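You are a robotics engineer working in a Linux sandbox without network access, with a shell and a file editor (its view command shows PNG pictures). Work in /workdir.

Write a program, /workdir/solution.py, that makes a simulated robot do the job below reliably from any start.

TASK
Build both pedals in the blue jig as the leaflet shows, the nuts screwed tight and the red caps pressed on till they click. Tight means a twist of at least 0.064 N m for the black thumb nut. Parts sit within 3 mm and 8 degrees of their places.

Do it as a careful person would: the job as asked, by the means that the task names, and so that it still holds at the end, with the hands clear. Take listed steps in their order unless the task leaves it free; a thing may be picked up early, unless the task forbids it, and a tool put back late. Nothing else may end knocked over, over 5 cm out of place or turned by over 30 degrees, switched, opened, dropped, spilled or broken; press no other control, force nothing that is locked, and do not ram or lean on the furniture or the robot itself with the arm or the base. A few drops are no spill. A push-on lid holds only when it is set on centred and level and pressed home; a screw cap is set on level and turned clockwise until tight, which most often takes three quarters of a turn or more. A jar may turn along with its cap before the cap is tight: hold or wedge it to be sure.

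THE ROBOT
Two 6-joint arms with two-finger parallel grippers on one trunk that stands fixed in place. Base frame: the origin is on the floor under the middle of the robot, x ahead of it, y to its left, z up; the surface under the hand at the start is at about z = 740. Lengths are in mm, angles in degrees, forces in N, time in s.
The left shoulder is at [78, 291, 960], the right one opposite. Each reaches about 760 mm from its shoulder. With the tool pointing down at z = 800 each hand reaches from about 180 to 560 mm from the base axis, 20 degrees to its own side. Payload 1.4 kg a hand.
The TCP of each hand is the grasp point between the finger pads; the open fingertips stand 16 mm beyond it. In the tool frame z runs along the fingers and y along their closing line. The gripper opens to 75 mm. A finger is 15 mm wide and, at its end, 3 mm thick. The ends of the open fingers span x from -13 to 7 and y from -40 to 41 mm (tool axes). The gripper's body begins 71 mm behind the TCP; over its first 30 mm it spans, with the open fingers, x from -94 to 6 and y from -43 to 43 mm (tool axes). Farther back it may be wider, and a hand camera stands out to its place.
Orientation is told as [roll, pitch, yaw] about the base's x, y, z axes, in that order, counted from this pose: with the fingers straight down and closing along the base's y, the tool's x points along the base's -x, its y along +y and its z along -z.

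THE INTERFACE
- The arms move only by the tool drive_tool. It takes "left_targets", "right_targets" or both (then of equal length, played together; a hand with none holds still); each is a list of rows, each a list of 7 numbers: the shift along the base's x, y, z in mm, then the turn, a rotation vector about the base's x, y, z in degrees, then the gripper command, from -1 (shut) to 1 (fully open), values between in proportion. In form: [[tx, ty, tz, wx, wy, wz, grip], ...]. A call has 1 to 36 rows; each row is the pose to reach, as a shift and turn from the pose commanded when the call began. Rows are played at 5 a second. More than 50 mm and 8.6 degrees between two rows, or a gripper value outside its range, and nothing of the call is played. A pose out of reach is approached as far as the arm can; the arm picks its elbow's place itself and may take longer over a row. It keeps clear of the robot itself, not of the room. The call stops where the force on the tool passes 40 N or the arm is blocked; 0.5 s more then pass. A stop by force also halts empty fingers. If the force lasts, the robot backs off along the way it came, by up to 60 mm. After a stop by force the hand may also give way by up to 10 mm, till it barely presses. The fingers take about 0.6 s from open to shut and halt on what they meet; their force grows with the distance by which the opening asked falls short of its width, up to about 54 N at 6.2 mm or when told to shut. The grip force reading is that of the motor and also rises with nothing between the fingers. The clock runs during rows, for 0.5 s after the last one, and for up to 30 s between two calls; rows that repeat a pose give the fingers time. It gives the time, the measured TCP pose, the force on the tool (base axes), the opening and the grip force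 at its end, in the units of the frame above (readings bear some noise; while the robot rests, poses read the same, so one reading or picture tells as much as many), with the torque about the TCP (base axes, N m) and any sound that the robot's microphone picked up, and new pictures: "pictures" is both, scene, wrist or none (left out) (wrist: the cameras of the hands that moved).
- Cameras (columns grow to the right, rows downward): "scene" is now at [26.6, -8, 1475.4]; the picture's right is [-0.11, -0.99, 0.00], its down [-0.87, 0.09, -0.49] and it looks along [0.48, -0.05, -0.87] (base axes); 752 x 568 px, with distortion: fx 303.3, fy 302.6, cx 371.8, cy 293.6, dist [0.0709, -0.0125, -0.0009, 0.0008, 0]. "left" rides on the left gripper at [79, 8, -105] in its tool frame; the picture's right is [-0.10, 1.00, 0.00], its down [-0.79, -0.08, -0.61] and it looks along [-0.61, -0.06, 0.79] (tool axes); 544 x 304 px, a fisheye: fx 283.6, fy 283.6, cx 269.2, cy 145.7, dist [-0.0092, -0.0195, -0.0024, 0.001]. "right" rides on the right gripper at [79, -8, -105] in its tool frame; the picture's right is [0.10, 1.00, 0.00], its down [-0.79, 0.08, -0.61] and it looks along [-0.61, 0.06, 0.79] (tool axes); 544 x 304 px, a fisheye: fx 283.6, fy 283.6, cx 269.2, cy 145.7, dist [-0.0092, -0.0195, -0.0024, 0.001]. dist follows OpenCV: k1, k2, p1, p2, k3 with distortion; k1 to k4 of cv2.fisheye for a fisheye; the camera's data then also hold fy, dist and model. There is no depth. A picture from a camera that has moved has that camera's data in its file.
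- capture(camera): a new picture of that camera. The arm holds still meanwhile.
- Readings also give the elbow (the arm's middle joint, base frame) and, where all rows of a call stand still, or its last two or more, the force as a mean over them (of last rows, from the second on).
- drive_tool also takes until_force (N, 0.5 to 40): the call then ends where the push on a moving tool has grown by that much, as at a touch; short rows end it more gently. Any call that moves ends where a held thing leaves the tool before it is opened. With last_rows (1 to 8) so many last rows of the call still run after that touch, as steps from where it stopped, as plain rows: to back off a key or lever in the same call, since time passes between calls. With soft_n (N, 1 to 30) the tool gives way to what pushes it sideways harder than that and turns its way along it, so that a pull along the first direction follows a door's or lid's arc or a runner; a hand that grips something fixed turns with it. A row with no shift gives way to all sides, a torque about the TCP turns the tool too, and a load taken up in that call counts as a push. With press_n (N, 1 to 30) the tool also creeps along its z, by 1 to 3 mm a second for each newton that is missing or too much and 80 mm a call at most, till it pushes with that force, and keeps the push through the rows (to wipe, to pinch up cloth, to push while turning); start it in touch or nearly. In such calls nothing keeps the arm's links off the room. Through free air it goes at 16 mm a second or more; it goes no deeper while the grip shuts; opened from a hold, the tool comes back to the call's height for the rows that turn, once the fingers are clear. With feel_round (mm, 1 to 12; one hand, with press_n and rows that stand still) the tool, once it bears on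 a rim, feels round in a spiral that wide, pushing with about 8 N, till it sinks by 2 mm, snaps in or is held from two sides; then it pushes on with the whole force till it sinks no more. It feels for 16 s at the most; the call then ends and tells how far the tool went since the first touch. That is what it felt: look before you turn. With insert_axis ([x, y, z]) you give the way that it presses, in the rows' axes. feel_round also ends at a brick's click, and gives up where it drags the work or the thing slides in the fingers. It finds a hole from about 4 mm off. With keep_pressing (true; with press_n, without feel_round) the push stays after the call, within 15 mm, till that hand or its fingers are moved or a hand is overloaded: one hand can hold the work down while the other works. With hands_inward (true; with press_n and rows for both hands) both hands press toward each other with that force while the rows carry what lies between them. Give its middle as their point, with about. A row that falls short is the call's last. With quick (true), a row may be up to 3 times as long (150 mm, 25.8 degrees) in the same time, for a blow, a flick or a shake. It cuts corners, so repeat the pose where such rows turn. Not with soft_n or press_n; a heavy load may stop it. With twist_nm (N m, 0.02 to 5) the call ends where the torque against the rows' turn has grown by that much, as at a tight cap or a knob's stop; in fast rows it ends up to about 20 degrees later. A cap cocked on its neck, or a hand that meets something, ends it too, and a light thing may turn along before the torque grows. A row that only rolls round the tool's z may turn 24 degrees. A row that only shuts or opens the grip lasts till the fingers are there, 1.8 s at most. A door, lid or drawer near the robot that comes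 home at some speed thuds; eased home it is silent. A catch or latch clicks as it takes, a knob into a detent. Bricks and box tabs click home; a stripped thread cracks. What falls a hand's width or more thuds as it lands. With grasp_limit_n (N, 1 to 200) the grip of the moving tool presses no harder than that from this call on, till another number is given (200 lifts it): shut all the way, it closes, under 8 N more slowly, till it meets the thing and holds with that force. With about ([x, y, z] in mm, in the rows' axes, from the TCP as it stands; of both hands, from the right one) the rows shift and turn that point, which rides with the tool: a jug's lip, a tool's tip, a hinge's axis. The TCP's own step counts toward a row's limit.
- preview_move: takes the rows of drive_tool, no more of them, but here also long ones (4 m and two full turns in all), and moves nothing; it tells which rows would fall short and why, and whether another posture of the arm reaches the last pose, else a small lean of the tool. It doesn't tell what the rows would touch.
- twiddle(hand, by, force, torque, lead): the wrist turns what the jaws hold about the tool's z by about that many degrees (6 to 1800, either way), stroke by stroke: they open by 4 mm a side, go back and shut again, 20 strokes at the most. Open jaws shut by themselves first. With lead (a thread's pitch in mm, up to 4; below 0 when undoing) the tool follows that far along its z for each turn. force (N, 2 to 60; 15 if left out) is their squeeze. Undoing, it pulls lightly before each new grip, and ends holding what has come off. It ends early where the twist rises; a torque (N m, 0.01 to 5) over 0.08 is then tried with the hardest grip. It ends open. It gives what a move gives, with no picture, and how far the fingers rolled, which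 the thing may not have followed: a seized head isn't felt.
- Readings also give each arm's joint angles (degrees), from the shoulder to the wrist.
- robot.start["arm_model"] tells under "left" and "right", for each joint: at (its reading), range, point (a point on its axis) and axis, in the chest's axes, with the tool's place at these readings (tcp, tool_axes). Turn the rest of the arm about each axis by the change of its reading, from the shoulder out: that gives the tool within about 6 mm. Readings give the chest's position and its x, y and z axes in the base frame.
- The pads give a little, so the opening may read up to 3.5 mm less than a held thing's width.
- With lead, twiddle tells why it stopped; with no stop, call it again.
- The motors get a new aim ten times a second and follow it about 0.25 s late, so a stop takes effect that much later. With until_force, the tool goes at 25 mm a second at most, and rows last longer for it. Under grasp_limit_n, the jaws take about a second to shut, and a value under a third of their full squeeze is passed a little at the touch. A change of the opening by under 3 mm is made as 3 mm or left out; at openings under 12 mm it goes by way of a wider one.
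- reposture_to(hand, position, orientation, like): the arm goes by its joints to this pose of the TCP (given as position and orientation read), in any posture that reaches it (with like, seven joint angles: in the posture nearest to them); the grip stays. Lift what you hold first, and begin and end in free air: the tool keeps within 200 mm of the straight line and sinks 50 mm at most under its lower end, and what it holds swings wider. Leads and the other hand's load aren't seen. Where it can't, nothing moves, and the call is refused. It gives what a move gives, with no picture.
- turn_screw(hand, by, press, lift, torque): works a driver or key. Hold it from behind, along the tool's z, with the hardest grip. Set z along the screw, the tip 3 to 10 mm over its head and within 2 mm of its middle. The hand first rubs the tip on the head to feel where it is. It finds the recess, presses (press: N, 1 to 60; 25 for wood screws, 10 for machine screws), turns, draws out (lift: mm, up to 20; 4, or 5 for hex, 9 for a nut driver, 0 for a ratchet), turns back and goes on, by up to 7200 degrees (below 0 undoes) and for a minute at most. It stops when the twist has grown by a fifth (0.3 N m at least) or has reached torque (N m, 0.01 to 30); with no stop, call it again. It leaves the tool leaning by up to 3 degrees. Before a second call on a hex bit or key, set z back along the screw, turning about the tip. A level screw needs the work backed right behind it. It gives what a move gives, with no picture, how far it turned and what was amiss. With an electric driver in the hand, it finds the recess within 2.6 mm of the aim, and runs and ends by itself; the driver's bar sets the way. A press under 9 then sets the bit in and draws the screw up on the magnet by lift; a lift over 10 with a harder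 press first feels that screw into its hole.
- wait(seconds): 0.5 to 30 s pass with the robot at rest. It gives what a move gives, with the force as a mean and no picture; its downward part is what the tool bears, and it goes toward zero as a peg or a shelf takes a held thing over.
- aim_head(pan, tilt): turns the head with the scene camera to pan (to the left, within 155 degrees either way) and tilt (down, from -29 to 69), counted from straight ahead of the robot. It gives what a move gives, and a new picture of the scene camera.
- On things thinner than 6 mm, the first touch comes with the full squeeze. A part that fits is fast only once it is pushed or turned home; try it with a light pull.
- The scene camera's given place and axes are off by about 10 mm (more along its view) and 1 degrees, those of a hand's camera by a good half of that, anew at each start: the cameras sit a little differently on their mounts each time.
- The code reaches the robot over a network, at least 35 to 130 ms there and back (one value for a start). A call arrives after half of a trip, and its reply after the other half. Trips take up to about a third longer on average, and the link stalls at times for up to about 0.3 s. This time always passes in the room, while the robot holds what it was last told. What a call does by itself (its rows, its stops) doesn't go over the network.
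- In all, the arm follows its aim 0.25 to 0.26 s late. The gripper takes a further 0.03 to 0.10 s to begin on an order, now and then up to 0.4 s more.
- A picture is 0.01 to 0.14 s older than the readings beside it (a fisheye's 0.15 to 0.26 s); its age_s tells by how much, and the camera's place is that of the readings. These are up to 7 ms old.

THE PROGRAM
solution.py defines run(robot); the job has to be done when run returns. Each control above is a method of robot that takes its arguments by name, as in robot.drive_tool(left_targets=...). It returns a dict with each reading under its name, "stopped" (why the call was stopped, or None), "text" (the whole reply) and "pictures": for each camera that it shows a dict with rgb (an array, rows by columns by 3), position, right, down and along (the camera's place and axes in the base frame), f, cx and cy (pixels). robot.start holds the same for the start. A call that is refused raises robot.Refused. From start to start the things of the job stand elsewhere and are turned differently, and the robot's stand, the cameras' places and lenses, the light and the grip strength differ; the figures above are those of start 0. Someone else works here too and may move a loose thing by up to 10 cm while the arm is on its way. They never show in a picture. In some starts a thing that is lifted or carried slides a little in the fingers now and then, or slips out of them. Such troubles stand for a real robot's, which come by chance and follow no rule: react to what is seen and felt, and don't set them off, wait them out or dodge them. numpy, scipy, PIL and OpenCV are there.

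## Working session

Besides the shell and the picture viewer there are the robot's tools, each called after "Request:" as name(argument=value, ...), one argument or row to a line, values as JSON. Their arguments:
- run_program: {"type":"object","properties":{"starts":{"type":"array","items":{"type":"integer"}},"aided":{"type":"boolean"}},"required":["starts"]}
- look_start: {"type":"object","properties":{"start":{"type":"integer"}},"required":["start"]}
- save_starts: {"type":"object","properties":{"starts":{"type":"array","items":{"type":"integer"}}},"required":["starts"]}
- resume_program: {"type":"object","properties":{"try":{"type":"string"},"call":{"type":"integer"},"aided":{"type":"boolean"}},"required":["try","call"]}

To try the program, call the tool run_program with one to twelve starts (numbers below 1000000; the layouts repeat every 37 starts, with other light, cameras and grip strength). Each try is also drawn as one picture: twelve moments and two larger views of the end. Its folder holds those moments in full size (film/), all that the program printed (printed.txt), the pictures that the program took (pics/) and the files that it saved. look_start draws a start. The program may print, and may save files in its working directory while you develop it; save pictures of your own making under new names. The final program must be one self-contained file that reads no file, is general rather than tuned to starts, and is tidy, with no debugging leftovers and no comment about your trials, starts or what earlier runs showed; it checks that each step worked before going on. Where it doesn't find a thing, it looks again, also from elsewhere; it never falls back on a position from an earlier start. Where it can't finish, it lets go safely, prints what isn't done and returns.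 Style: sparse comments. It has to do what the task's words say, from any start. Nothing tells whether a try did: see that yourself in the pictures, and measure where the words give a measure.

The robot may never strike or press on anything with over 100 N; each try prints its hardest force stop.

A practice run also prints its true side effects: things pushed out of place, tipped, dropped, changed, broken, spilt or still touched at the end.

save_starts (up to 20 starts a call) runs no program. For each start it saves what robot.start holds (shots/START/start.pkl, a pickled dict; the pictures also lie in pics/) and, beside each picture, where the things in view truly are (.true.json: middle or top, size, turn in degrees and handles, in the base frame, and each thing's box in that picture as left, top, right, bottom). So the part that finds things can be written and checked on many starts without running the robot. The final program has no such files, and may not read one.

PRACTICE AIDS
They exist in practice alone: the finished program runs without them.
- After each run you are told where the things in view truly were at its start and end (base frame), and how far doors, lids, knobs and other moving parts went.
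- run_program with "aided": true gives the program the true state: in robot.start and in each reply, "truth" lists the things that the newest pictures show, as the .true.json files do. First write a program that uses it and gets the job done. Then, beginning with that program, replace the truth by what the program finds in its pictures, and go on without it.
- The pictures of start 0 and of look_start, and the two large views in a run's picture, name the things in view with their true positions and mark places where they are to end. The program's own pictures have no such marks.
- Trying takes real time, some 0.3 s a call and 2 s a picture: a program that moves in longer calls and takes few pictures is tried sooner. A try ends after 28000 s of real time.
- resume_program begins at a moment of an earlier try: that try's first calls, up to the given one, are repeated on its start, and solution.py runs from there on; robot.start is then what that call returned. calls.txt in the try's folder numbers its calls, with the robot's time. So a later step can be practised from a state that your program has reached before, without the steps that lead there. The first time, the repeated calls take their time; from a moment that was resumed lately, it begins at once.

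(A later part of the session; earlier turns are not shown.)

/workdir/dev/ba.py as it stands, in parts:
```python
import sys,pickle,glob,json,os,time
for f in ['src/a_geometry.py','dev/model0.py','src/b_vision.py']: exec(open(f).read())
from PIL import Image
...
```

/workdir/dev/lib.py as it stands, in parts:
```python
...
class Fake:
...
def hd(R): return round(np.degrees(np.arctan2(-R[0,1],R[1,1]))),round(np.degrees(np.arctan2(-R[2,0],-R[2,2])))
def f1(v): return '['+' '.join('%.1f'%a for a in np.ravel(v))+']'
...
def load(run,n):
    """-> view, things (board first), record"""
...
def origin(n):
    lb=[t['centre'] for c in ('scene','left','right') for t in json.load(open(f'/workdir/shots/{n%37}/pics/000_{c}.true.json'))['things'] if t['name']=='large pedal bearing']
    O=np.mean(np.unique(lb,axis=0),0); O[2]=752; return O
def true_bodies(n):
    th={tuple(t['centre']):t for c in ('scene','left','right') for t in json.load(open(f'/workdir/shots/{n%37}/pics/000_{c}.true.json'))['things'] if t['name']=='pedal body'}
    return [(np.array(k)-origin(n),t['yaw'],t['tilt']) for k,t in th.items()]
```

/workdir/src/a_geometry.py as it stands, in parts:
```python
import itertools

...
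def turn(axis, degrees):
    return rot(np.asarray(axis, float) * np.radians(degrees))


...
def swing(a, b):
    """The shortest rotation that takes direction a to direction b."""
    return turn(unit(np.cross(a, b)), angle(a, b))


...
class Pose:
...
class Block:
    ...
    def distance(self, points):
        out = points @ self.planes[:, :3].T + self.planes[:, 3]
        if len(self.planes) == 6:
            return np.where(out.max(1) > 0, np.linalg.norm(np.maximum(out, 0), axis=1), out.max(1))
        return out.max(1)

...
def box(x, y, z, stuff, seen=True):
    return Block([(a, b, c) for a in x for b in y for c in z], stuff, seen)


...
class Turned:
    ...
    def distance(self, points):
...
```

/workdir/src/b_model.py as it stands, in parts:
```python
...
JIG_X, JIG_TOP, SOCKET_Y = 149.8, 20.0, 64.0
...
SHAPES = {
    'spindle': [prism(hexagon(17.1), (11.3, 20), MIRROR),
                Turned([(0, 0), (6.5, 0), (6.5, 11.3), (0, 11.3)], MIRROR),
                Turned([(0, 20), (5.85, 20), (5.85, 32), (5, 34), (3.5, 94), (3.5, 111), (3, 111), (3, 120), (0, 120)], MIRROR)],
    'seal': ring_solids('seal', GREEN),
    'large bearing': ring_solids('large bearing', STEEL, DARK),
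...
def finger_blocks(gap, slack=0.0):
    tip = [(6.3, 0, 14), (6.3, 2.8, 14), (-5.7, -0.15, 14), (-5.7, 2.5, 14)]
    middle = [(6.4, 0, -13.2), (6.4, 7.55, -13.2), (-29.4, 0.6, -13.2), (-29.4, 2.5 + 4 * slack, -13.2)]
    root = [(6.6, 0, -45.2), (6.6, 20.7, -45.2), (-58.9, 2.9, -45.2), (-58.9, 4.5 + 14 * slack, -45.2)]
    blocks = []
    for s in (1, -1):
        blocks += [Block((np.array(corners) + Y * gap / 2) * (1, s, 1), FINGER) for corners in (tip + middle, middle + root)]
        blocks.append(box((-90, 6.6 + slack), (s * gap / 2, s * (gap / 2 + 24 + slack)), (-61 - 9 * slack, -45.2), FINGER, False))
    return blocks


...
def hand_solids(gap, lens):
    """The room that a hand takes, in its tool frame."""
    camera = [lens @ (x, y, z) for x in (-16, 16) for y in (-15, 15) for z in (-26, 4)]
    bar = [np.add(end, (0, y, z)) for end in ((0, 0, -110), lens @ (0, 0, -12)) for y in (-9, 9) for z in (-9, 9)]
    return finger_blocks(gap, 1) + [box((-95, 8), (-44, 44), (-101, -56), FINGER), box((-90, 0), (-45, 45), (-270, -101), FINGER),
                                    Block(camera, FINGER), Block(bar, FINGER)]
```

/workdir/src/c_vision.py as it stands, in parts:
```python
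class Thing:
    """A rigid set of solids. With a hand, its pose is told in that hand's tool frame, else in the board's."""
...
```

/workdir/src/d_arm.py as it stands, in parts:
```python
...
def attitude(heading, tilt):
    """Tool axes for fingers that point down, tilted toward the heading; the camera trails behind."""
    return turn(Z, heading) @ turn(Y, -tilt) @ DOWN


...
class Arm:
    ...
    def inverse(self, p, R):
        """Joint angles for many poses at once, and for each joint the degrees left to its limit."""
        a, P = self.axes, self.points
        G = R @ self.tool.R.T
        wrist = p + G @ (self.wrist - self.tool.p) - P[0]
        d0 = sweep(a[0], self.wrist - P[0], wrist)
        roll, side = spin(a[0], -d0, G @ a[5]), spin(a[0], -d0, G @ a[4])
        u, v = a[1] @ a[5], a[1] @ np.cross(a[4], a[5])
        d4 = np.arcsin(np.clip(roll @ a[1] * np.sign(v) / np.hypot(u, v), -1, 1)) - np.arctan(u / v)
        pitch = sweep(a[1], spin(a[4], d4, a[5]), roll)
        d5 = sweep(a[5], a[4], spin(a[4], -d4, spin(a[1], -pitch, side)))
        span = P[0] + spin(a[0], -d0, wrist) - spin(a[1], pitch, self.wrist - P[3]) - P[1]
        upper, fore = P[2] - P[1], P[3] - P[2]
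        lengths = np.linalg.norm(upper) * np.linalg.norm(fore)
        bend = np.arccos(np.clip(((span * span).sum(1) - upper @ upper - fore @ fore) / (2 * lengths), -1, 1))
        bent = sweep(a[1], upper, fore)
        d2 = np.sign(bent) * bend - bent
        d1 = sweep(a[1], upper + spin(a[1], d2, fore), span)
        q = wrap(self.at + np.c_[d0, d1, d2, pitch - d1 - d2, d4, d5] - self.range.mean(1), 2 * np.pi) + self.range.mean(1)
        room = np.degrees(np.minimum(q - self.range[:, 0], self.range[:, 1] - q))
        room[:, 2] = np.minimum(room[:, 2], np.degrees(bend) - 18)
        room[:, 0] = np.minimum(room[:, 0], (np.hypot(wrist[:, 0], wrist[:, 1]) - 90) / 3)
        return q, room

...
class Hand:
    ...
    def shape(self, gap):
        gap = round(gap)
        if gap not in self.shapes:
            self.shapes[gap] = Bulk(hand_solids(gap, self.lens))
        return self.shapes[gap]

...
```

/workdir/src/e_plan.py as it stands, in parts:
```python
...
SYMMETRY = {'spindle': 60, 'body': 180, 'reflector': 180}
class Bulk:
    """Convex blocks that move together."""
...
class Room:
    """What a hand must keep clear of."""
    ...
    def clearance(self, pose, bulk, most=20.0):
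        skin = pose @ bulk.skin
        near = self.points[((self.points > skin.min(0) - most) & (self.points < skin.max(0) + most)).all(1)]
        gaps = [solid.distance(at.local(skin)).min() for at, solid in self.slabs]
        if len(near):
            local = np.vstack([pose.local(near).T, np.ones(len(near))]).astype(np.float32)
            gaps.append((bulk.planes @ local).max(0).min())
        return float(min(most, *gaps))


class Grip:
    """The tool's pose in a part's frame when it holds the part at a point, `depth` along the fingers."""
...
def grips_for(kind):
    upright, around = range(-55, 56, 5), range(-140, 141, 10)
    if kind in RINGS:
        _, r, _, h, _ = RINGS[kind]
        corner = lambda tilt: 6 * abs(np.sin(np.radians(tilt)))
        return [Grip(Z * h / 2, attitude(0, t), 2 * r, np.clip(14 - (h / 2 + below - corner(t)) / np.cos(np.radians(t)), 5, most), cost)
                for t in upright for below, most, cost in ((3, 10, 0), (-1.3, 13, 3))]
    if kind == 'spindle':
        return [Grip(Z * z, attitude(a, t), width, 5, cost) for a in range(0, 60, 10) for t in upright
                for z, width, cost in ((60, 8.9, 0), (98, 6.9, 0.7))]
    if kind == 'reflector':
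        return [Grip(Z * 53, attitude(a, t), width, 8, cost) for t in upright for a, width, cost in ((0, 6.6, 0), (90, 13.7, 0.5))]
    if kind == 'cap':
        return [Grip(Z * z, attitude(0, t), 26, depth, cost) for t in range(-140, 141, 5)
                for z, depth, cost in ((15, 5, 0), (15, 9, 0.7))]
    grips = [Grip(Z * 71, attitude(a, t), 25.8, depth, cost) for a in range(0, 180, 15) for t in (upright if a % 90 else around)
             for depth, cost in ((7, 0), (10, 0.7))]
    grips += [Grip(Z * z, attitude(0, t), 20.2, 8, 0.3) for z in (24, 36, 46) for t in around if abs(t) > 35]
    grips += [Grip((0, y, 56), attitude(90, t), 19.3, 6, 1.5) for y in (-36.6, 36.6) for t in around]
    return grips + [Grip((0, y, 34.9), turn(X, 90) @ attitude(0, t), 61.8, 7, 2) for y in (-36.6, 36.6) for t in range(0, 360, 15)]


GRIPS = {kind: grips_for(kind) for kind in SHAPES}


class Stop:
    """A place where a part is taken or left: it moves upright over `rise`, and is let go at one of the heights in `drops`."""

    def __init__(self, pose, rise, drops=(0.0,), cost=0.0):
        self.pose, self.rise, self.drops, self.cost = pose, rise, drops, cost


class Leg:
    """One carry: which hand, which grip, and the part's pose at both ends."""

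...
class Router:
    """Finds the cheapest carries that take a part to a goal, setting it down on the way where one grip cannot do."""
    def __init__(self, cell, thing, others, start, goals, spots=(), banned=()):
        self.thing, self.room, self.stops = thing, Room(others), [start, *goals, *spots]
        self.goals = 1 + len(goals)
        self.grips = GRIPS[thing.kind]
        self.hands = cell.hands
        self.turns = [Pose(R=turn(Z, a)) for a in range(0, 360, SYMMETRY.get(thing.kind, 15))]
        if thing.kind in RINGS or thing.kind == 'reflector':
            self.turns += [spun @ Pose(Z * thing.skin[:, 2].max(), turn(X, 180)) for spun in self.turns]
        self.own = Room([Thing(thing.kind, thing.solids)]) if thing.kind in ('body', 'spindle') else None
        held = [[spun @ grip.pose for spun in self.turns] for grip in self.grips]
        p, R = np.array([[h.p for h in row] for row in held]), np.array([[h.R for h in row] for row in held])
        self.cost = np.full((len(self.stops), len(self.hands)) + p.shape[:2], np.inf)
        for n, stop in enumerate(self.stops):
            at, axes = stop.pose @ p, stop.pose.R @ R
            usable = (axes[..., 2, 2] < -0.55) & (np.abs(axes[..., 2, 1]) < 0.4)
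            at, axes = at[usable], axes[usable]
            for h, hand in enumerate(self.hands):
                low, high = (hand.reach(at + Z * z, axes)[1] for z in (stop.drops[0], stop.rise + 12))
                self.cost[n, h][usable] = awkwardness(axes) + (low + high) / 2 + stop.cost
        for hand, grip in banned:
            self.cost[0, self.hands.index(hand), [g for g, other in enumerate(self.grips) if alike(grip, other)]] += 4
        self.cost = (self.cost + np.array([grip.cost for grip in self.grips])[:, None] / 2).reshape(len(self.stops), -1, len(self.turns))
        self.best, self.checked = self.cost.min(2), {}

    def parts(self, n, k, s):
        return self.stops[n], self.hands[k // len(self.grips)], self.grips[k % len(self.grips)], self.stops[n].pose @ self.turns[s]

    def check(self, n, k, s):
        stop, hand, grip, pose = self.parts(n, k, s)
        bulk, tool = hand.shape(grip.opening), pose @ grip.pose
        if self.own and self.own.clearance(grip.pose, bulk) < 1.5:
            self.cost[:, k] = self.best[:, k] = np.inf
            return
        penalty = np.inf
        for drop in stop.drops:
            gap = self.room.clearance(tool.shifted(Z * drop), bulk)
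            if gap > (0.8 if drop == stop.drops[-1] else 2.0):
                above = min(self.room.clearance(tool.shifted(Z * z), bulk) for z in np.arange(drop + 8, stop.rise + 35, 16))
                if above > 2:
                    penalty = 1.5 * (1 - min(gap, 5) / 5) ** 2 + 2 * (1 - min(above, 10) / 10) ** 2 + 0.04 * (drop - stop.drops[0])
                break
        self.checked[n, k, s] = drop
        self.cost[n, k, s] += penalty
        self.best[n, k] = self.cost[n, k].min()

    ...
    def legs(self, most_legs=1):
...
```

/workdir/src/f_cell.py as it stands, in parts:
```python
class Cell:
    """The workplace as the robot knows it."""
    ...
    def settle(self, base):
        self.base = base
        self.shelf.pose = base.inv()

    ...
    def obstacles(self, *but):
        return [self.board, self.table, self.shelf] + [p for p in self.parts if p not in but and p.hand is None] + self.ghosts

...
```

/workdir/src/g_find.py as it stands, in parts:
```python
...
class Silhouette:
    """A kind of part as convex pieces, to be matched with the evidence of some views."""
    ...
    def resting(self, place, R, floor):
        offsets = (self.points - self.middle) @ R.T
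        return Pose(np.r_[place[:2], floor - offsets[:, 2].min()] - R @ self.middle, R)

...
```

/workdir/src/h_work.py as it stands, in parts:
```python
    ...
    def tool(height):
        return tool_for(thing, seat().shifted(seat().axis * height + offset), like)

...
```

```bash
cd /workdir; export OMP_NUM_THREADS=1; cp -r src bak/src_$(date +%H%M); python3 - <<'E'
import re
p='src/b_model.py'; s=open(p).read()
s=s.replace("for x in (-16, 16) for y in (-15, 15) for z in (-26, 4)]","for x in (-13, 13) for y in (-13, 13) for z in (-23, 2)]")
s=s.replace("for y in (-9, 9) for z in (-9, 9)]","for y in (-6, 6) for z in (-6, 6)]")
s=s.replace("box((-95, 8), (-44, 44), (-101, -56), FINGER)","box((-95, 7), (-44, 44), (-101, -69), FINGER)")
s=s.replace("(-61 - 9 * slack, -45.2), FINGER, False))","(-61 - 9 * slack, -45.2), FINGER, False))")
open(p,'w').write(s)
p='src/d_arm.py'; s=open(p).read()
s=s.replace("np.degrees(bend) - 18)","2 * np.degrees(bend) - 22)")
open(p,'w').write(s)
p='src/e_plan.py'; s=open(p).read()
a=s.index("    if kind == 'cap':"); b=s.index("class Stop:")
s=s[:a]+'''    if kind == 'cap':
        grips = [Grip(Z * z, attitude(0, t), 26, depth, cost + extra) for t in range(-140, 141, 5)
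                 for z, cost in ((15, 0), (7, 2), (20, 2)) for depth, extra in ((5, 0), (9, 0.7), (12, 2.5))]
        return grips + [Grip(Z * 13.5, turn(X, 90) @ attitude(0, t), 27, depth, cost) for t in (0, 5, 10) for depth, cost in ((6, 2), (13, 3.5))]
    grips = [Grip(Z * 71, attitude(a, t), 25.8, depth, cost) for a in range(0, 180, 15) for t in around for depth, cost in ((7, 0), (10, 0.7))]
    grips += [Grip(Z * z, attitude(a, t), 20.2, depth, 0.3 + abs(a) / 20 + cost) for z in (24, 36, 46) for a in (-30, -15, 0, 15, 30)
              for t in around if abs(t) > 35 for depth, cost in ((8, 0), (11.5, 2))]
    for y in (-36.6, 36.6):
        grips += [Grip((0, y, 56), attitude(90, t), 19.3, 6, 1.5) for t in around]
        grips += [Grip((0, y, z), attitude(0, t), 13, 6, 2.5) for z in (24, 46) for t in around if abs(t) > 35]
        grips += [Grip((0, y, 34.9), turn(X, 90) @ attitude(0, t), 61.8, 7, 2) for t in range(0, 360, 10)]
    return grips


@functools.lru_cache(None)
def grips_of(kind):
    own = Room([Thing(kind, SHAPES[kind])])
    fingers = functools.lru_cache(None)(lambda gap: Bulk(finger_blocks(gap, 1)))
    return [grip for grip in grips_for(kind) if own.clearance(grip.pose, fingers(grip.opening)) > 1.5]


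'''+s[b:]
s=s.replace("self.grips = GRIPS[thing.kind]","self.grips = grips_of(thing.kind)")
s=s.replace("""        self.own = Room([Thing(thing.kind, thing.solids)]) if thing.kind in ('body', 'spindle') else None
""","")
s=s.replace("""        if self.own and self.own.clearance(grip.pose, bulk) < 1.5:
            self.cost[:, k] = self.best[:, k] = np.inf
            return
""","")
s=s.replace("(np.abs(axes[..., 2, 1]) < 0.4)","(np.abs(axes[..., 2, 1]) < 0.6)")
s=s.replace("return float(min(most, *gaps))","return float(min([most, *gaps]))")
open(p,'w').write(s)
p='src/a_geometry.py'; s=open(p).read()
s=s.replace("import itertools","import functools\nimport itertools")
open(p,'w').write(s)
E
cat > t2.py <<'E'
exec(open('dev/lib.py').read())
SPOTS=[(x,s*y) for x,y in ((50,0),(55,70),(55,125),(45,190),(45,250),(150,165),(175,265)) for s in (1,-1) if y or s>0]
def spots(c,th,room):
    sh=Silhouette(th.kind,[],[]); out=[]
    for place in SPOTS:
        for rest,yaws,cost in ((ON_END,range(0,SYMMETRY.get(th.kind,1),30),0),(ON_BACK,range(0,360,30),1)):
            for yaw in yaws:
                pose=sh.resting(np.array(place),turn(Z,yaw)@rest,0)
                local=pose.local(room.points[room.points[:,2]>1])
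                local=local[np.linalg.norm(local-sh.middle,axis=1)<sh.radius+12]
                if not len(local) or min(s.distance(local).min() for s in th.solids)>10: out.append(Stop(pose,10,(0,),cost))
    return out
def rl(R): return round(np.degrees(np.arcsin(R[2,1]))),round(np.degrees(np.arccos(-R[2,2])))
def show(legs): return ' > '.join('%s %s%s%s g%s d%.0f %s'%(l.hand.side[0],hd((l.source@l.grip.pose).R),rl((l.source@l.grip.pose).R),hd((l.target@l.grip.pose).R),f1(l.grip.point[1:]),l.grip.pose.local(l.grip.point)[2],f1(l.target.p[:2]) if l is not legs[-1] else '') for l in legs)+(' cost %.1f'%legs[0].cost if legs else 'NONE')
caps=pickle.load(open('dev/caps.pkl','rb'))
for n in map(int,sys.argv[1:]):
    c=Cell(Fake(n)); c.settle(Pose(origin(n)))
    todo=[]
    for (p,yaw,tilt) in true_bodies(n):
        if tilt<20 and p[0]<200: continue
        for flip in ((0,180) if tilt>20 else (0,)):
            R=turn(Z,yaw+90+flip)@turn(Y,tilt if tilt>20 else 0)
            if n==15 and p[1]>0: R=turn(Z,yaw+flip+90)@turn(X,90); p=np.array((216,143,31.))
            todo.append(Thing('body',SHAPES['body'],Pose(p-R@(0,0,40),R)))
    for p,ax in caps.get(n,[]):
        if 200<p[0]<300:
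            for s in (1,-1):
                R=swing(Z,s*ax) if abs(ax[2])<.5 else np.eye(3)
                todo.append(Thing('cap',SHAPES['cap'],Pose(p-R@(0,0,13.5),R)))
    for th in todo:
            t0=time.time(); room=Room(c.obstacles())
            goal=[Stop(Pose((JIG_X,64*s,28 if th.kind=='body' else 104)),100 if th.kind=='body' else 28) for s in (1,-1)]
            r=Router(c,th,c.obstacles(),Stop(th.pose,15),goal,spots(c,th,room)); t1=time.time(); legs=r.legs(3)
            print(n,th.kind,f1(th.pose@(0,0,40 if th.kind=='body' else 13.5)),'ax',f1(th.pose.R[:2,2]),show(legs),'%.0f+%.0fs'%(t1-t0,time.time()-t1),len(r.grips),flush=True)
E
(python3 t2.py 2 3 8 11 > o1.txt 2>&1 & python3 t2.py 15 25 32 33 > o2.txt 2>&1; wait); cat o1.txt o2.txt
```

```text
2 body [279.0 295.0 2.0] ax [1.0 0.0] l (0, 41)(0, 41)(-60, 40) g[0.0 36.0] d8 [30.0 34.6] > r (120, 50)(0, 50)(150, -40) g[36.6 24.0] d6 [50.0 0.0] > l (-30, 30)(0, 30)(0, 30) g[0.0 71.0] d7  cost 20.5 1+0s 499
2 body [279.0 295.0 2.0] ax [-1.0 0.0] l (0, 49)(0, 49)(-120, -40) g[0.0 24.0] d8 [55.0 70.0] > l (60, 30)(0, 30)(0, 30) g[0.0 71.0] d7  cost 9.2 0+0s 499
2 cap [203.0 192.8 1.0] ax [-1.0 -0.2] NONE 2+1s 519
2 cap [203.0 192.8 1.0] ax [1.0 0.2] NONE 2+1s 519
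2 cap [249.0 -33.2 1.0] ax [-0.1 1.0] NONE 2+1s 519
2 cap [249.0 -33.2 1.0] ax [0.1 -1.0] NONE 2+0s 519
3 body [264.0 35.0 1.0] ax [1.0 -0.0] NONE 0+0s 499
3 body [264.0 35.0 1.0] ax [-1.0 0.0] NONE 0+0s 499
8 body [264.0 228.0 4.0] ax [-0.8 -0.5] l (32, 45)(0, 45)(-150, -50) g[0.0 36.0] d8 [50.0 0.0] > r (30, 20)(0, 20)(0, 20) g[0.0 71.0] d7  cost 9.3 0+0s 499
8 body [264.0 228.0 4.0] ax [0.8 0.5] l (32, 35)(0, 35)(-120, 40) g[0.0 36.0] d11 [70.0 34.6] > r (60, 40)(0, 40)(-120, -50) g[0.0 36.0] d8 [175.0 -265.0] > r (60, 20)(0, 20)(0, 20) g[0.0 71.0] d7  cost 19.7 0+0s 499
8 cap [235.4 -28.4 1.0] ax [-0.1 -1.0] NONE 2+4s 519
8 cap [235.4 -28.4 1.0] ax [0.1 1.0] r (-6, 29)(0, 29)(60, 5) g[0.0 13.5] d6 [61.7 -6.7] > r (-30, 35)(0, 35)(-90, -55) g[0.0 15.0] d5  cost 12.2 2+1s 519
11 body [281.0 20.0 1.0] ax [-1.0 0.1] NONE 0+0s 499
11 body [281.0 20.0 1.0] ax [1.0 -0.1] NONE 0+0s 499
11 cap [237.0 230.0 1.0] ax [-0.3 1.0] l (18, 23)(0, 23)(30, 5) g[0.0 13.5] d6 [56.8 -11.7] > l (-60, 35)(0, 35)(-135, -55) g[0.0 15.0] d5  cost 11.9 2+2s 519
11 cap [237.0 230.0 1.0] ax [0.3 -1.0] NONE 2+3s 519
15 body [216.0 143.0 31.0] ax [-1.0 -0.3] l (18, 40)(0, 40)(90, -50) g[0.0 71.0] d7 [45.0 250.0] > l (-45, 40)(0, 40)(-45, 40) g[0.0 71.0] d7  cost 9.5 1+0s 499
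15 body [216.0 143.0 31.0] ax [1.0 0.3] NONE 0+0s 499
15 body [146.0 -359.0 4.0] ax [0.5 0.9] r (63, 15)(0, 15)(120, 20) g[0.0 36.0] d8 [70.0 -34.6] > l (-60, 40)(0, 40)(-150, -50) g[0.0 36.0] d8 [50.0 0.0] > l (-15, 40)(0, 40)(-45, 40) g[0.0 71.0] d7  cost 16.7 0+0s 499
15 body [146.0 -359.0 4.0] ax [-0.5 -0.9] r (63, 45)(0, 45)(150, -50) g[0.0 36.0] d8 [50.0 0.0] > l (-75, 40)(0, 40)(-45, 40) g[0.0 71.0] d7  cost 12.0 1+0s 499
15 cap [239.0 40.0 1.0] ax [-1.0 0.2] l (-12, 45)(-12, 46)(90, -45) g[0.0 15.0] d12  cost 9.3 2+0s 519
15 cap [239.0 40.0 1.0] ax [1.0 -0.2] l (-12, 45)(-3, 45)(-90, 45) g[0.0 7.0] d9 [50.0 13.5] > r (90, 35)(0, 35)(-90, -55) g[0.0 15.0] d5  cost 16.5 2+0s 519
25 body [238.0 183.0 31.0] ax [0.0 0.0] l (1, 40)(0, 40)(-60, 40) g[0.0 71.0] d7  cost 2.7 0+0s 499
25 body [270.0 -167.0 1.0] ax [1.0 0.1] r (5, 40)(15, 42)(60, 40) g[0.0 36.0] d12 [30.0 -34.6] > l (-120, 50)(0, 50)(-120, -40) g[-36.6 24.0] d6 [55.0 70.0] > l (0, 40)(0, 40)(-60, 40) g[0.0 71.0] d7  cost 26.9 0+0s 499
25 body [270.0 -167.0 1.0] ax [-1.0 -0.1] r (5, 50)(0, 50)(150, -40) g[0.0 24.0] d12 [50.0 0.0] > l (-30, 40)(0, 40)(0, 40) g[0.0 71.0] d7  cost 13.4 0+0s 499
25 cap [243.0 -44.0 1.0] ax [1.0 -0.2] r (-12, 45)(12, 46)(90, 45) g[0.0 7.0] d12 [50.0 -13.5] > l (-90, 35)(0, 35)(90, -55) g[0.0 15.0] d5  cost 19.3 2+0s 519
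25 cap [243.0 -44.0 1.0] ax [-1.0 0.2] r (-12, 40)(18, 43)(-90, -50) g[0.0 15.0] d12  cost 10.6 2+0s 519
25 cap [239.0 77.6 1.0] ax [0.1 -1.0] NONE 2+1s 519
25 cap [239.0 77.6 1.0] ax [-0.1 1.0] l (6, 41)(0, 41)(30, 5) g[0.0 13.5] d6 [61.8 58.3] > l (-60, 35)(0, 35)(90, -55) g[0.0 15.0] d5  cost 13.6 2+1s 519
32 body [216.0 273.0 40.0] ax [0.0 0.0] l (14, 40)(0, 40)(-75, 40) g[0.0 71.0] d7 [50.0 0.0] > r (60, 30)(0, 30)(0, 30) g[0.0 71.0] d7  cost 6.8 0+0s 499
32 cap [235.8 130.4 1.0] ax [-0.1 1.0] NONE 2+2s 519
32 cap [235.8 130.4 1.0] ax [0.1 -1.0] NONE 2+0s 519
33 body [263.0 -164.0 4.0] ax [0.7 0.7] r (45, 35)(-15, 38)(120, 40) g[0.0 36.0] d12 [70.0 -34.6] > l (-60, 40)(0, 40)(-150, -50) g[0.0 36.0] d8 [50.0 0.0] > l (-15, 40)(0, 40)(-45, 40) g[0.0 71.0] d7  cost 23.6 1+0s 499
33 body [263.0 -164.0 4.0] ax [-0.7 -0.7] r (44, 45)(0, 45)(150, -50) g[0.0 36.0] d8 [50.0 0.0] > l (-75, 40)(0, 40)(-45, 40) g[0.0 71.0] d7  cost 12.5 0+0s 499
```

```bash
cd /workdir; export OMP_NUM_THREADS=1; python3 - <<'E'
p='src/e_plan.py'; s=open(p).read()
s=s.replace("""[Grip(Z * 13.5, turn(X, 90) @ attitude(0, t), 27, depth, cost) for t in (0, 5, 10) for depth, cost in ((6, 2), (13, 3.5))]""",
"""[Grip(Z * 13.5, turn(X, a) @ attitude(0, t), 27, depth, cost) for a in (90, -90) for t in (0, 5, 10)
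                        for depth, cost in ((6, 2), (13, 3.5))]""")
s=s.replace("turn(X, 90) @ attitude(0, t), 61.8, 7, 2) for t in range(0, 360, 10)]","turn(X, a) @ attitude(0, t), 61.8, 7, 2) for a in (90, -90) for t in range(0, 360, 10)]")
open(p,'w').write(s)
E
cat > t7.py <<'E'
exec(open('t2.py').read().split('caps=pickle')[0])
def why(n,kind,p,R):
    c=Cell(Fake(n)); c.settle(Pose(origin(n)))
    th=Thing(kind,SHAPES[kind],Pose(np.array(p)-R@(0,0,40 if kind=='body' else 13.5),R))
    r=Router(c,th,c.obstacles(),Stop(th.pose,15),[Stop(Pose((JIG_X,64,28)),100)])
    out=[]
    for k,s in np.argwhere(np.isfinite(r.cost[0])):
        stop,hand,grip,pose=r.parts(0,k,s); tool=pose@grip.pose; b=hand.shape(grip.opening)
        gaps=[r.room.clearance(tool,Bulk([x])) for x in b.blocks]
        out.append((min(gaps),hand.side[0],hd(tool.R),rl(tool.R),f1(grip.point),round(grip.pose.local(grip.point)[2]),int(np.argmin(gaps)),'%.1f'%r.cost[0,k,s]))
    print(n,kind,p,f1(R[:,2]),len(out))
    for o in sorted(out,key=lambda o:-o[0])[:4]: print('   %.1f'%o[0],*o[1:])
for f in (0,180):
    why(3,'body',(264,35,1),turn(Z,-2+f)@turn(Y,90))
    why(11,'body',(281,20,1),turn(Z,-4+f)@turn(Y,90))
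why(15,'body',(216,143,31),turn(Z,-162+180+90)@turn(X,90))
why(2,'cap',(249,-33,1),swing(Z,np.array((-.1,1,0))))
why(2,'cap',(249,-33,1),swing(Z,np.array((.1,-1,0))))
why(32,'cap',(235.8,130,1),swing(Z,np.array((-.1,1,0))))
why(32,'cap',(235.8,130,1),swing(Z,np.array((.1,-1,0))))
E
python3 t7.py
```

```text
3 body (264, 35, 1) [1.0 -0.0 0.0] 17
   0.8 r (-2, 40) (15, 42) [0.0 0.0 36.0] 12 8 3.7
   0.7 l (-2, 40) (-15, 42) [0.0 0.0 36.0] 12 8 3.7
   0.7 l (-2, 40) (-15, 42) [0.0 0.0 46.0] 12 8 3.7
   -1.9 l (-2, 40) (-15, 42) [0.0 0.0 46.0] 8 8 2.7
11 body (281, 20, 1) [1.0 -0.1 0.0] 10
   0.8 l (-4, 40) (-15, 42) [0.0 0.0 46.0] 12 8 3.7
   0.6 l (-4, 40) (-15, 42) [0.0 0.0 36.0] 12 8 3.7
   -1.7 l (-4, 40) (-15, 42) [0.0 0.0 46.0] 8 8 2.7
   -6.8 l (-4, 40) (0, 40) [0.0 0.0 36.0] 11 8 3.8
3 body (264, 35, 1) [-1.0 0.0 0.0] 16
   0.7 l (-2, 40) (-15, 42) [0.0 0.0 24.0] 12 8 4.1
   0.7 l (-2, 40) (-15, 42) [0.0 0.0 36.0] 12 8 3.7
   0.6 r (-2, 50) (0, 50) [0.0 0.0 71.0] 10 8 2.9
   0.5 l (-2, 50) (0, 50) [0.0 0.0 71.0] 10 8 2.9
11 body (281, 20, 1) [-1.0 0.1 0.0] 9
   0.9 l (-4, 40) (-15, 42) [0.0 0.0 36.0] 12 8 3.7
   -0.0 l (-4, 50) (0, 50) [0.0 0.0 71.0] 10 9 2.9
   -0.6 l (-4, 40) (-15, 42) [0.0 0.0 24.0] 12 8 4.9
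   -1.7 l (-4, 40) (-15, 42) [0.0 0.0 36.0] 8 8 2.7
15 body (216, 143, 31) [1.0 0.3 0.0] 6
   20.0 l (18, 50) (0, 50) [0.0 -36.6 56.0] 6 0 3.3
   20.0 l (-72, 50) (0, 50) [0.0 -36.6 34.9] 7 0 4.4
   20.0 l (-72, 50) (0, 50) [0.0 36.6 34.9] 7 0 4.4
   10.0 l (18, 50) (0, 50) [0.0 0.0 71.0] 10 8 2.9
2 cap (249, -33, 1) [-0.1 1.0 0.0] 133
   0.5 l (6, 51) (0, 51) [0.0 0.0 13.5] 13 8 4.4
   -0.5 l (-84, 50) (21, 53) [0.0 0.0 20.0] 12 3 7.5
   -2.4 l (6, 56) (0, 56) [0.0 0.0 13.5] 13 8 5.1
   -2.5 l (-84, 15) (36, 38) [0.0 0.0 20.0] 12 3 7.1
2 cap (249, -33, 1) [0.1 -1.0 0.0] 32
   4.0 l (6, 49) (0, 49) [0.0 0.0 13.5] 13 8 4.8
   -1.1 l (-84, 40) (24, 46) [0.0 0.0 15.0] 12 3 5.9
   -1.1 l (-84, 40) (24, 46) [0.0 0.0 7.0] 12 3 6.0
   -1.3 l (-84, 45) (24, 50) [0.0 0.0 20.0] 12 3 6.5
32 cap (235.8, 130, 1) [-0.1 1.0 0.0] 241
   0.7 r (6, 51) (0, 51) [0.0 0.0 13.5] 13 8 4.4
   -2.5 l (6, 56) (0, 56) [0.0 0.0 13.5] 13 8 5.1
   -2.6 r (6, 56) (0, 56) [0.0 0.0 13.5] 13 8 5.1
   -3.3 l (-84, 50) (21, 53) [0.0 0.0 15.0] 9 3 5.1
32 cap (235.8, 130, 1) [0.1 -1.0 0.0] 37
   4.2 r (6, 49) (0, 49) [0.0 0.0 13.5] 13 8 4.5
   -2.1 r (6, 54) (0, 54) [0.0 0.0 13.5] 6 9 4.1
   -2.2 l (6, 54) (0, 54) [0.0 0.0 13.5] 6 9 4.3
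   -3.0 l (-84, 50) (24, 54) [0.0 0.0 20.0] 12 3 6.8
```

```bash
cd /workdir; export OMP_NUM_THREADS=1; python3 - <<'E'
p='src/e_plan.py'; s=open(p).read()
s=s.replace("for depth, cost in ((6, 2), (13, 3.5))]","for depth, cost in ((6, 2), (13, 3.5), (18, 6))]")
s=s.replace("for t in around for depth, cost in ((7, 0), (10, 0.7))]","for t in around\n             for depth, cost in ((7, 0), (10, 0.7), (12.5, 3))]")
s=s.replace("upright, around = range(-55, 56, 5), range(-140, 141, 10)","upright, around = range(-55, 56, 5), range(-140, 141, 5)")
s=s.replace("for t in range(-140, 141, 5)\n","for t in around\n")
s=s.replace("if gap > (0.8 if drop == stop.drops[-1] else 2.0):","if gap > (-0.5 if drop == stop.drops[-1] else 2.0):")
s=s.replace("penalty = 1.5 * (1 - min(gap, 5) / 5) ** 2 +","penalty = 1.5 * (1 - min(gap, 5) / 5) ** 2 + 6 * max(0, 1 - gap) +")
open(p,'w').write(s)
p='t2.py'; s=open(p).read()
s=s.replace("(ON_BACK,range(0,360,30),1)):","(ON_BACK,range(0,360,30),1),(ON_SIDE,range(0,360,30)if th.kind=='body' else [],2)):")
s=s.replace("if 200<p[0]<300:","if 210<p[0]<300:")
open(p,'w').write(s)
E
(python3 t2.py 2 3 8 11 > o1.txt 2>&1 & python3 t2.py 15 25 32 33 > o2.txt 2>&1; wait); cat o1.txt o2.txt
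```

```text
2 body [279.0 295.0 2.0] ax [1.0 0.0] l (0, 41)(0, 41)(60, 40) g[0.0 36.0] d8 [30.0 -34.6] > l (-120, 35)(0, 35)(120, -55) g[0.0 36.0] d8 [175.0 265.0] > l (-60, 35)(0, 35)(0, 35) g[0.0 71.0] d7  cost 19.4 2+1s 1326
2 body [279.0 295.0 2.0] ax [-1.0 0.0] l (0, 44)(0, 44)(-120, -45) g[0.0 36.0] d8 [55.0 70.0] > l (60, 30)(0, 30)(0, 30) g[0.0 71.0] d7  cost 8.3 1+0s 1326
2 cap [249.0 -33.2 1.0] ax [-0.1 1.0] l (6, 51)(0, 51)(30, 15) g[0.0 13.5] d18 [56.8 -11.7] > l (-60, 40)(0, 40)(-135, -50) g[0.0 15.0] d5  cost 19.2 2+1s 531
2 cap [249.0 -33.2 1.0] ax [0.1 -1.0] l (6, 49)(0, 49)(-90, 10) g[0.0 13.5] d13 [63.5 -0.0] > l (0, 40)(0, 40)(-135, -50) g[0.0 15.0] d5  cost 17.4 2+1s 531
3 body [264.0 35.0 1.0] ax [1.0 -0.0] l (-2, 35)(-15, 38)(-60, 35) g[0.0 36.0] d11 [30.0 34.6] > r (120, 35)(0, 35)(-120, -55) g[0.0 36.0] d8 [175.0 -265.0] > r (60, 25)(0, 25)(0, 25) g[0.0 71.0] d7  cost 22.2 1+1s 1326
3 body [264.0 35.0 1.0] ax [-1.0 0.0] l (-2, 40)(0, 40)(-150, -50) g[0.0 71.0] d13 [50.0 0.0] > r (75, 25)(0, 25)(45, 25) g[0.0 71.0] d7  cost 10.5 1+0s 1326
8 body [264.0 228.0 4.0] ax [-0.8 -0.5] l (32, 50)(0, 50)(-150, -45) g[0.0 36.0] d8 [50.0 0.0] > r (30, 25)(0, 25)(0, 25) g[0.0 71.0] d7  cost 8.9 1+0s 1326
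8 body [264.0 228.0 4.0] ax [0.8 0.5] l (32, 40)(0, 40)(-60, 45) g[0.0 36.0] d8 [30.0 34.6] > r (120, 35)(0, 35)(-120, -55) g[0.0 36.0] d8 [175.0 -265.0] > r (60, 25)(0, 25)(0, 25) g[0.0 71.0] d7  cost 17.2 1+0s 1326
8 cap [235.4 -28.4 1.0] ax [-0.1 -1.0] r (-6, 31)(0, 31)(-60, 10) g[0.0 13.5] d6 [61.7 6.8] > r (30, 35)(0, 35)(-90, -55) g[0.0 15.0] d5  cost 12.3 2+1s 531
8 cap [235.4 -28.4 1.0] ax [0.1 1.0] r (-6, 29)(0, 29)(60, 5) g[0.0 13.5] d6 [61.7 -6.7] > r (-30, 35)(0, 35)(-90, -55) g[0.0 15.0] d5  cost 12.2 2+1s 531
11 body [281.0 20.0 1.0] ax [-1.0 0.1] l (-4, 40)(0, 40)(-150, -50) g[0.0 71.0] d13 [55.0 -70.0] > l (-15, 25)(0, 25)(-45, 25) g[0.0 71.0] d7  cost 10.5 1+0s 1326
11 body [281.0 20.0 1.0] ax [1.0 -0.1] l (-4, 35)(-15, 38)(-60, 35) g[0.0 36.0] d11 [30.0 34.6] > r (120, 50)(0, 50)(150, -40) g[0.0 71.0] d10 [50.0 0.0] > l (-75, 25)(0, 25)(-45, 25) g[0.0 71.0] d7  cost 22.4 1+1s 1326
11 cap [237.0 230.0 1.0] ax [-0.3 1.0] l (18, 23)(0, 23)(30, 5) g[0.0 13.5] d6 [56.8 -11.7] > l (-60, 35)(0, 35)(-135, -55) g[0.0 15.0] d5  cost 11.9 2+1s 531
11 cap [237.0 230.0 1.0] ax [0.3 -1.0] l (18, 22)(0, 22)(-120, 10) g[0.0 13.5] d6 [61.7 -6.7] > l (-30, 35)(0, 35)(-135, -55) g[0.0 15.0] d5  cost 11.8 2+1s 531
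15 body [216.0 143.0 31.0] ax [-1.0 -0.3] l (18, 35)(0, 35)(90, -55) g[0.0 71.0] d7  cost 5.6 2+0s 1326
15 body [216.0 143.0 31.0] ax [1.0 0.3] l (18, 45)(0, 45)(-90, 45) g[0.0 71.0] d7 [45.0 290.0] > l (-90, -40)(15, 42)(-75, 50) g[0.0 71.0] d7  cost 16.2 1+0s 1326
15 body [146.0 -359.0 4.0] ax [0.5 0.9] r (63, 15)(0, 15)(120, 20) g[0.0 36.0] d8 [70.0 -34.6] > l (-60, 45)(0, 45)(-150, -45) g[0.0 36.0] d8 [50.0 0.0] > r (30, 35)(0, 35)(0, 35) g[0.0 71.0] d7  cost 15.0 1+0s 1326
15 body [146.0 -359.0 4.0] ax [-0.5 -0.9] r (63, 50)(0, 50)(120, -45) g[0.0 36.0] d8 [55.0 -70.0] > r (-15, 35)(0, 35)(45, 35) g[0.0 71.0] d7  cost 10.1 1+0s 1326
15 cap [239.0 40.0 1.0] ax [-1.0 0.2] l (-12, 45)(-12, 46)(90, -45) g[0.0 15.0] d12  cost 9.3 2+0s 531
15 cap [239.0 40.0 1.0] ax [1.0 -0.2] l (-12, 45)(-3, 45)(-90, 45) g[0.0 7.0] d9 [50.0 13.5] > r (90, 35)(0, 35)(-90, -55) g[0.0 15.0] d5  cost 16.5 2+0s 531
25 body [238.0 183.0 31.0] ax [0.0 0.0] l (1, 40)(0, 40)(-60, 40) g[0.0 71.0] d7  cost 2.7 1+0s 1326
25 body [270.0 -167.0 1.0] ax [1.0 0.1] r (5, 45)(0, 45)(60, 45) g[0.0 46.0] d8 [30.0 -34.6] > l (-120, 35)(0, 35)(-150, -55) g[0.0 71.0] d13 [55.0 -70.0] > l (-15, 35)(0, 35)(-45, 35) g[0.0 71.0] d7  cost 22.0 1+1s 1326
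25 body [270.0 -167.0 1.0] ax [-1.0 -0.1] r (5, 45)(0, 45)(150, -45) g[0.0 36.0] d8 [50.0 0.0] > l (-30, 35)(0, 35)(0, 35) g[0.0 71.0] d7  cost 9.4 1+0s 1326
25 cap [243.0 -44.0 1.0] ax [1.0 -0.2] r (-12, 45)(12, 46)(90, 45) g[0.0 7.0] d12 [50.0 -13.5] > l (-90, 35)(0, 35)(90, -55) g[0.0 15.0] d5  cost 19.3 2+0s 531
25 cap [243.0 -44.0 1.0] ax [-1.0 0.2] r (-12, 40)(18, 43)(-90, -50) g[0.0 15.0] d12  cost 11.8 2+0s 531
25 cap [239.0 77.6 1.0] ax [0.1 -1.0] l (6, 44)(0, 44)(-90, 5) g[0.0 13.5] d6 [68.5 70.0] > l (0, 35)(0, 35)(90, -55) g[0.0 15.0] d5  cost 13.8 2+0s 531
25 cap [239.0 77.6 1.0] ax [-0.1 1.0] l (6, 41)(0, 41)(30, 5) g[0.0 13.5] d6 [61.8 58.3] > l (-60, 35)(0, 35)(90, -55) g[0.0 15.0] d5  cost 13.6 2+1s 531
32 body [216.0 273.0 40.0] ax [0.0 0.0] l (-31, 35)(0, 35)(-30, 35) g[0.0 71.0] d7 [50.0 0.0] > r (-30, 30)(0, 30)(0, 30) g[0.0 71.0] d7  cost 6.0 1+0s 1326
32 cap [235.8 130.4 1.0] ax [-0.1 1.0] r (6, 51)(0, 51)(60, 15) g[0.0 13.5] d18 [61.7 -6.7] > r (-30, 35)(0, 35)(120, -55) g[0.0 15.0] d5  cost 18.3 2+1s 531
32 cap [235.8 130.4 1.0] ax [0.1 -1.0] r (6, 49)(0, 49)(-60, 10) g[0.0 13.5] d13 [61.7 6.8] > r (30, 35)(0, 35)(120, -55) g[0.0 15.0] d5  cost 15.8 2+0s 531
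33 body [263.0 -164.0 4.0] ax [0.7 0.7] r (44, 40)(0, 40)(120, 45) g[36.6 46.0] d6 [70.0 -34.6] > l (-60, 45)(0, 45)(-150, -45) g[0.0 36.0] d8 [50.0 0.0] > r (30, 35)(0, 35)(0, 35) g[0.0 71.0] d7  cost 21.3 1+0s 1326
33 body [263.0 -164.0 4.0] ax [-0.7 -0.7] r (44, 50)(0, 50)(120, -45) g[0.0 36.0] d8 [55.0 -70.0] > r (-15, 35)(0, 35)(45, 35) g[0.0 71.0] d7  cost 10.4 1+0s 1326
```

```bash
cd /workdir; cat dev/x1.py; ls bak runs/011_start0 | head -40; for r in 012_start0 013_start0 014_start0 015_start0; do ls runs/$r | grep -v look_ | tr '\n' ' '; echo; done
```

```text
SQUEEZE = {'seal': 10, 'cap': 20}
def hd(R): return round(np.degrees(np.arctan2(-R[0,1],R[1,1]))),round(np.degrees(np.arctan2(-R[2,0],-R[2,2])))
def st(hand,r=None): return 'gap %.1f F%s lag%s %s'%(hand.gap,f1(hand.force),f1(hand.read.minus(hand.sent)[:3]),(r['stopped'] or '') if r else '')+(' '.join(l for l in r['text'].split('\n') if 'sound' in l or 'hear' in l) if r else '')
def pick(c,thing,leg):
    hand,grip=leg.hand,leg.grip
    for o in c.hands:
        if o is not hand: c.park(o)
    held=thing.pose.inv()@leg.source@grip.pose
    c.travel(hand,(thing.pose@held).shifted(Z*30),grip.opening)
    c.look(hand,thing)
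    for k in range(4):
        g=thing.pose@held
        hand.drive([g.shifted(Z*22),g] if k==0 else [g],pace=8,trim=.3 if k==0 else .8)
        c.look(hand,thing); e=hand.pose.minus(thing.pose@held); say('  at grasp',f6(e))
        if np.linalg.norm(e[:3])<1: break
    r=hand.drive([],0,dwell=7,trim=0,grasp_limit_n=SQUEEZE.get(thing.kind,30)); say('  shut',st(hand,r),r[hand.side+'_grip_force'])
    c.look(hand,thing)
    thing.pose=hand.pose.inv()@thing.pose; thing.hand=hand; hand.load=thing
    A=lever(thing.pose.p-thing.pose@grip.point); thing.cov=A@spread((.6,.3,.6),(1,2,1))@A.T
    r=hand.drive([hand.pose.shifted(Z*(20 if thing.kind in RINGS else 30))],pace=8); say('  lifted',st(hand,r))
    c.look(hand,thing)
def tool_for(thing,leg,target):
    if thing.kind in SYMMETRY: return target@thing.pose.inv()
    R=(leg.target@leg.grip.pose).R; R=swing(R@thing.pose.axis,target.axis)@R
    return Pose(target.p-R@thing.pose.p,R)
def place(c,thing,leg,heights,guide=None):
    hand=leg.hand; free=[thing]+([guide] if guide else [])
    def tgt(z):
        if guide is None: return leg.target.shifted(Z*z)
        return Pose(guide.pose@(0,0,leg.target.p[2]+z-guide.pose.p[2]),swing(Z,guide.pose.axis)@leg.target.R)
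    c.travel(hand,tool_for(thing,leg,tgt(leg.stop.rise+8)))
    c.look(hand,*free)
    for z,tries,tol in heights:
        for k in range(tries):
            r=hand.drive([tool_for(thing,leg,tgt(z))],pace=4,trim=.8 if k else .2)
            c.look(hand,*free); e=where(thing).minus(tgt(z)); say('  z',z,'err',f6(e),st(hand,r))
            if np.hypot(*e[:2])<tol: break
    thing.pose=where(thing); thing.hand=hand.load=None
    r=hand.drive([],leg.grip.opening,dwell=5,trim=0); say('  open',st(hand,r))
    thing.pose=Pose(tgt(0).p,tgt(0).R); thing.cov=spread((.3,.3,1.5),1)
    c.look(hand,*free); say('  lies',f1(thing.pose.p),f1(np.degrees(rotvec(thing.pose.R))))
    hand.drive([hand.pose.shifted(Z*max(30,leg.stop.rise-leg.drop+10))],pace=12)
    c.look(hand,*free); say('  lies',f1(thing.pose.p),f1(np.degrees(rotvec(thing.pose.R))))
def do(c,kind,s,z,rise,drops,heights,guide=None,y=0):
    th=max([p for p in c.parts if p.kind==kind and not getattr(p,'done',0)],key=lambda p:p.pose.p[1]*s)
    leg,=Router(c,th,c.obstacles(th),Stop(th.pose,15),[Stop(Pose((JIG_X,s*64+y,z)),rise,drops)]).legs()
    say(kind,s,leg.hand.side,hd((leg.source@leg.grip.pose).R),hd((leg.target@leg.grip.pose).R),leg.drop,f1(leg.grip.point))
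    pick(c,th,leg); place(c,th,leg,[h for h in heights if h[0]>leg.drop]+[(leg.drop,1,1)],guide); th.done=1
    return th
def run(robot):
    c=Cell(robot); cheat(c)
    for h in c.hands: say('cal',h.calibrate(robot.start['pictures'][h.side]))
    L,R=c.hands; c.park(R)
    c.travel(L,Pose((60,60,70),attitude(-20,0)),30); c.look(L)
    for z in (30,20,17,15,13,11,9,30):
        r=L.drive([Pose((60,60,z),attitude(-20,0))],pace=3,trim=0); c.look(L); say('touch',z,f1(L.pose.p),st(L,r))
    S={}
    for s in(1,-1):
        S[s]=do(c,'spindle',s,2,24,(0,),[(23,4,.5),(14,2,.5),(9,2,.5),(5,1,1)])
        A=lever(-Z*10); S[s].cov=A@spread(.2,1)@A.T
    for s in(1,-1): do(c,'seal',s,22,104,np.arange(0,50,4.),[(104,3,1),(90,1,1),(60,1,1)],S[s])
    for s in(1,-1): do(c,'large bearing',s,26,100,np.arange(0,50,4.),[(100,3,1),(86,1,1),(60,1,1)],S[s])
    for s in(1,-1): do(c,'body',s,26,100,(0,),[(100,3,1),(80,1,1),(40,1,1),(16,3,.6),(9,2,.5),(4,1,1)],S[s])
bak:
0439.tgz
src_0541

runs/011_start0:
calls.txt
film
film.png
look_100.pkl
look_101.pkl
look_102.pkl
look_103.pkl
look_104.pkl
look_105.pkl
look_106.pkl
look_107.pkl
look_108.pkl
look_109.pkl
look_110.pkl
look_111.pkl
look_112.pkl
look_113.pkl
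look_114.pkl
look_115.pkl
look_116.pkl
look_117.pkl
look_118.pkl
pics
printed.txt
replies.pkl
solution.py
state_257.pkl
calls.txt data.pkl film film.png pics printed.txt replies.pkl solution.py 
calls.txt film film.png log.txt pics printed.txt replies.pkl solution.py 
calls.txt film film.png log.txt pics printed.txt replies.pkl solution.py state_280.pkl state_290.pkl 
calls.txt film film.png log.txt pics printed.txt replies.pkl solution.py state_361.pkl state_394.pkl 
```

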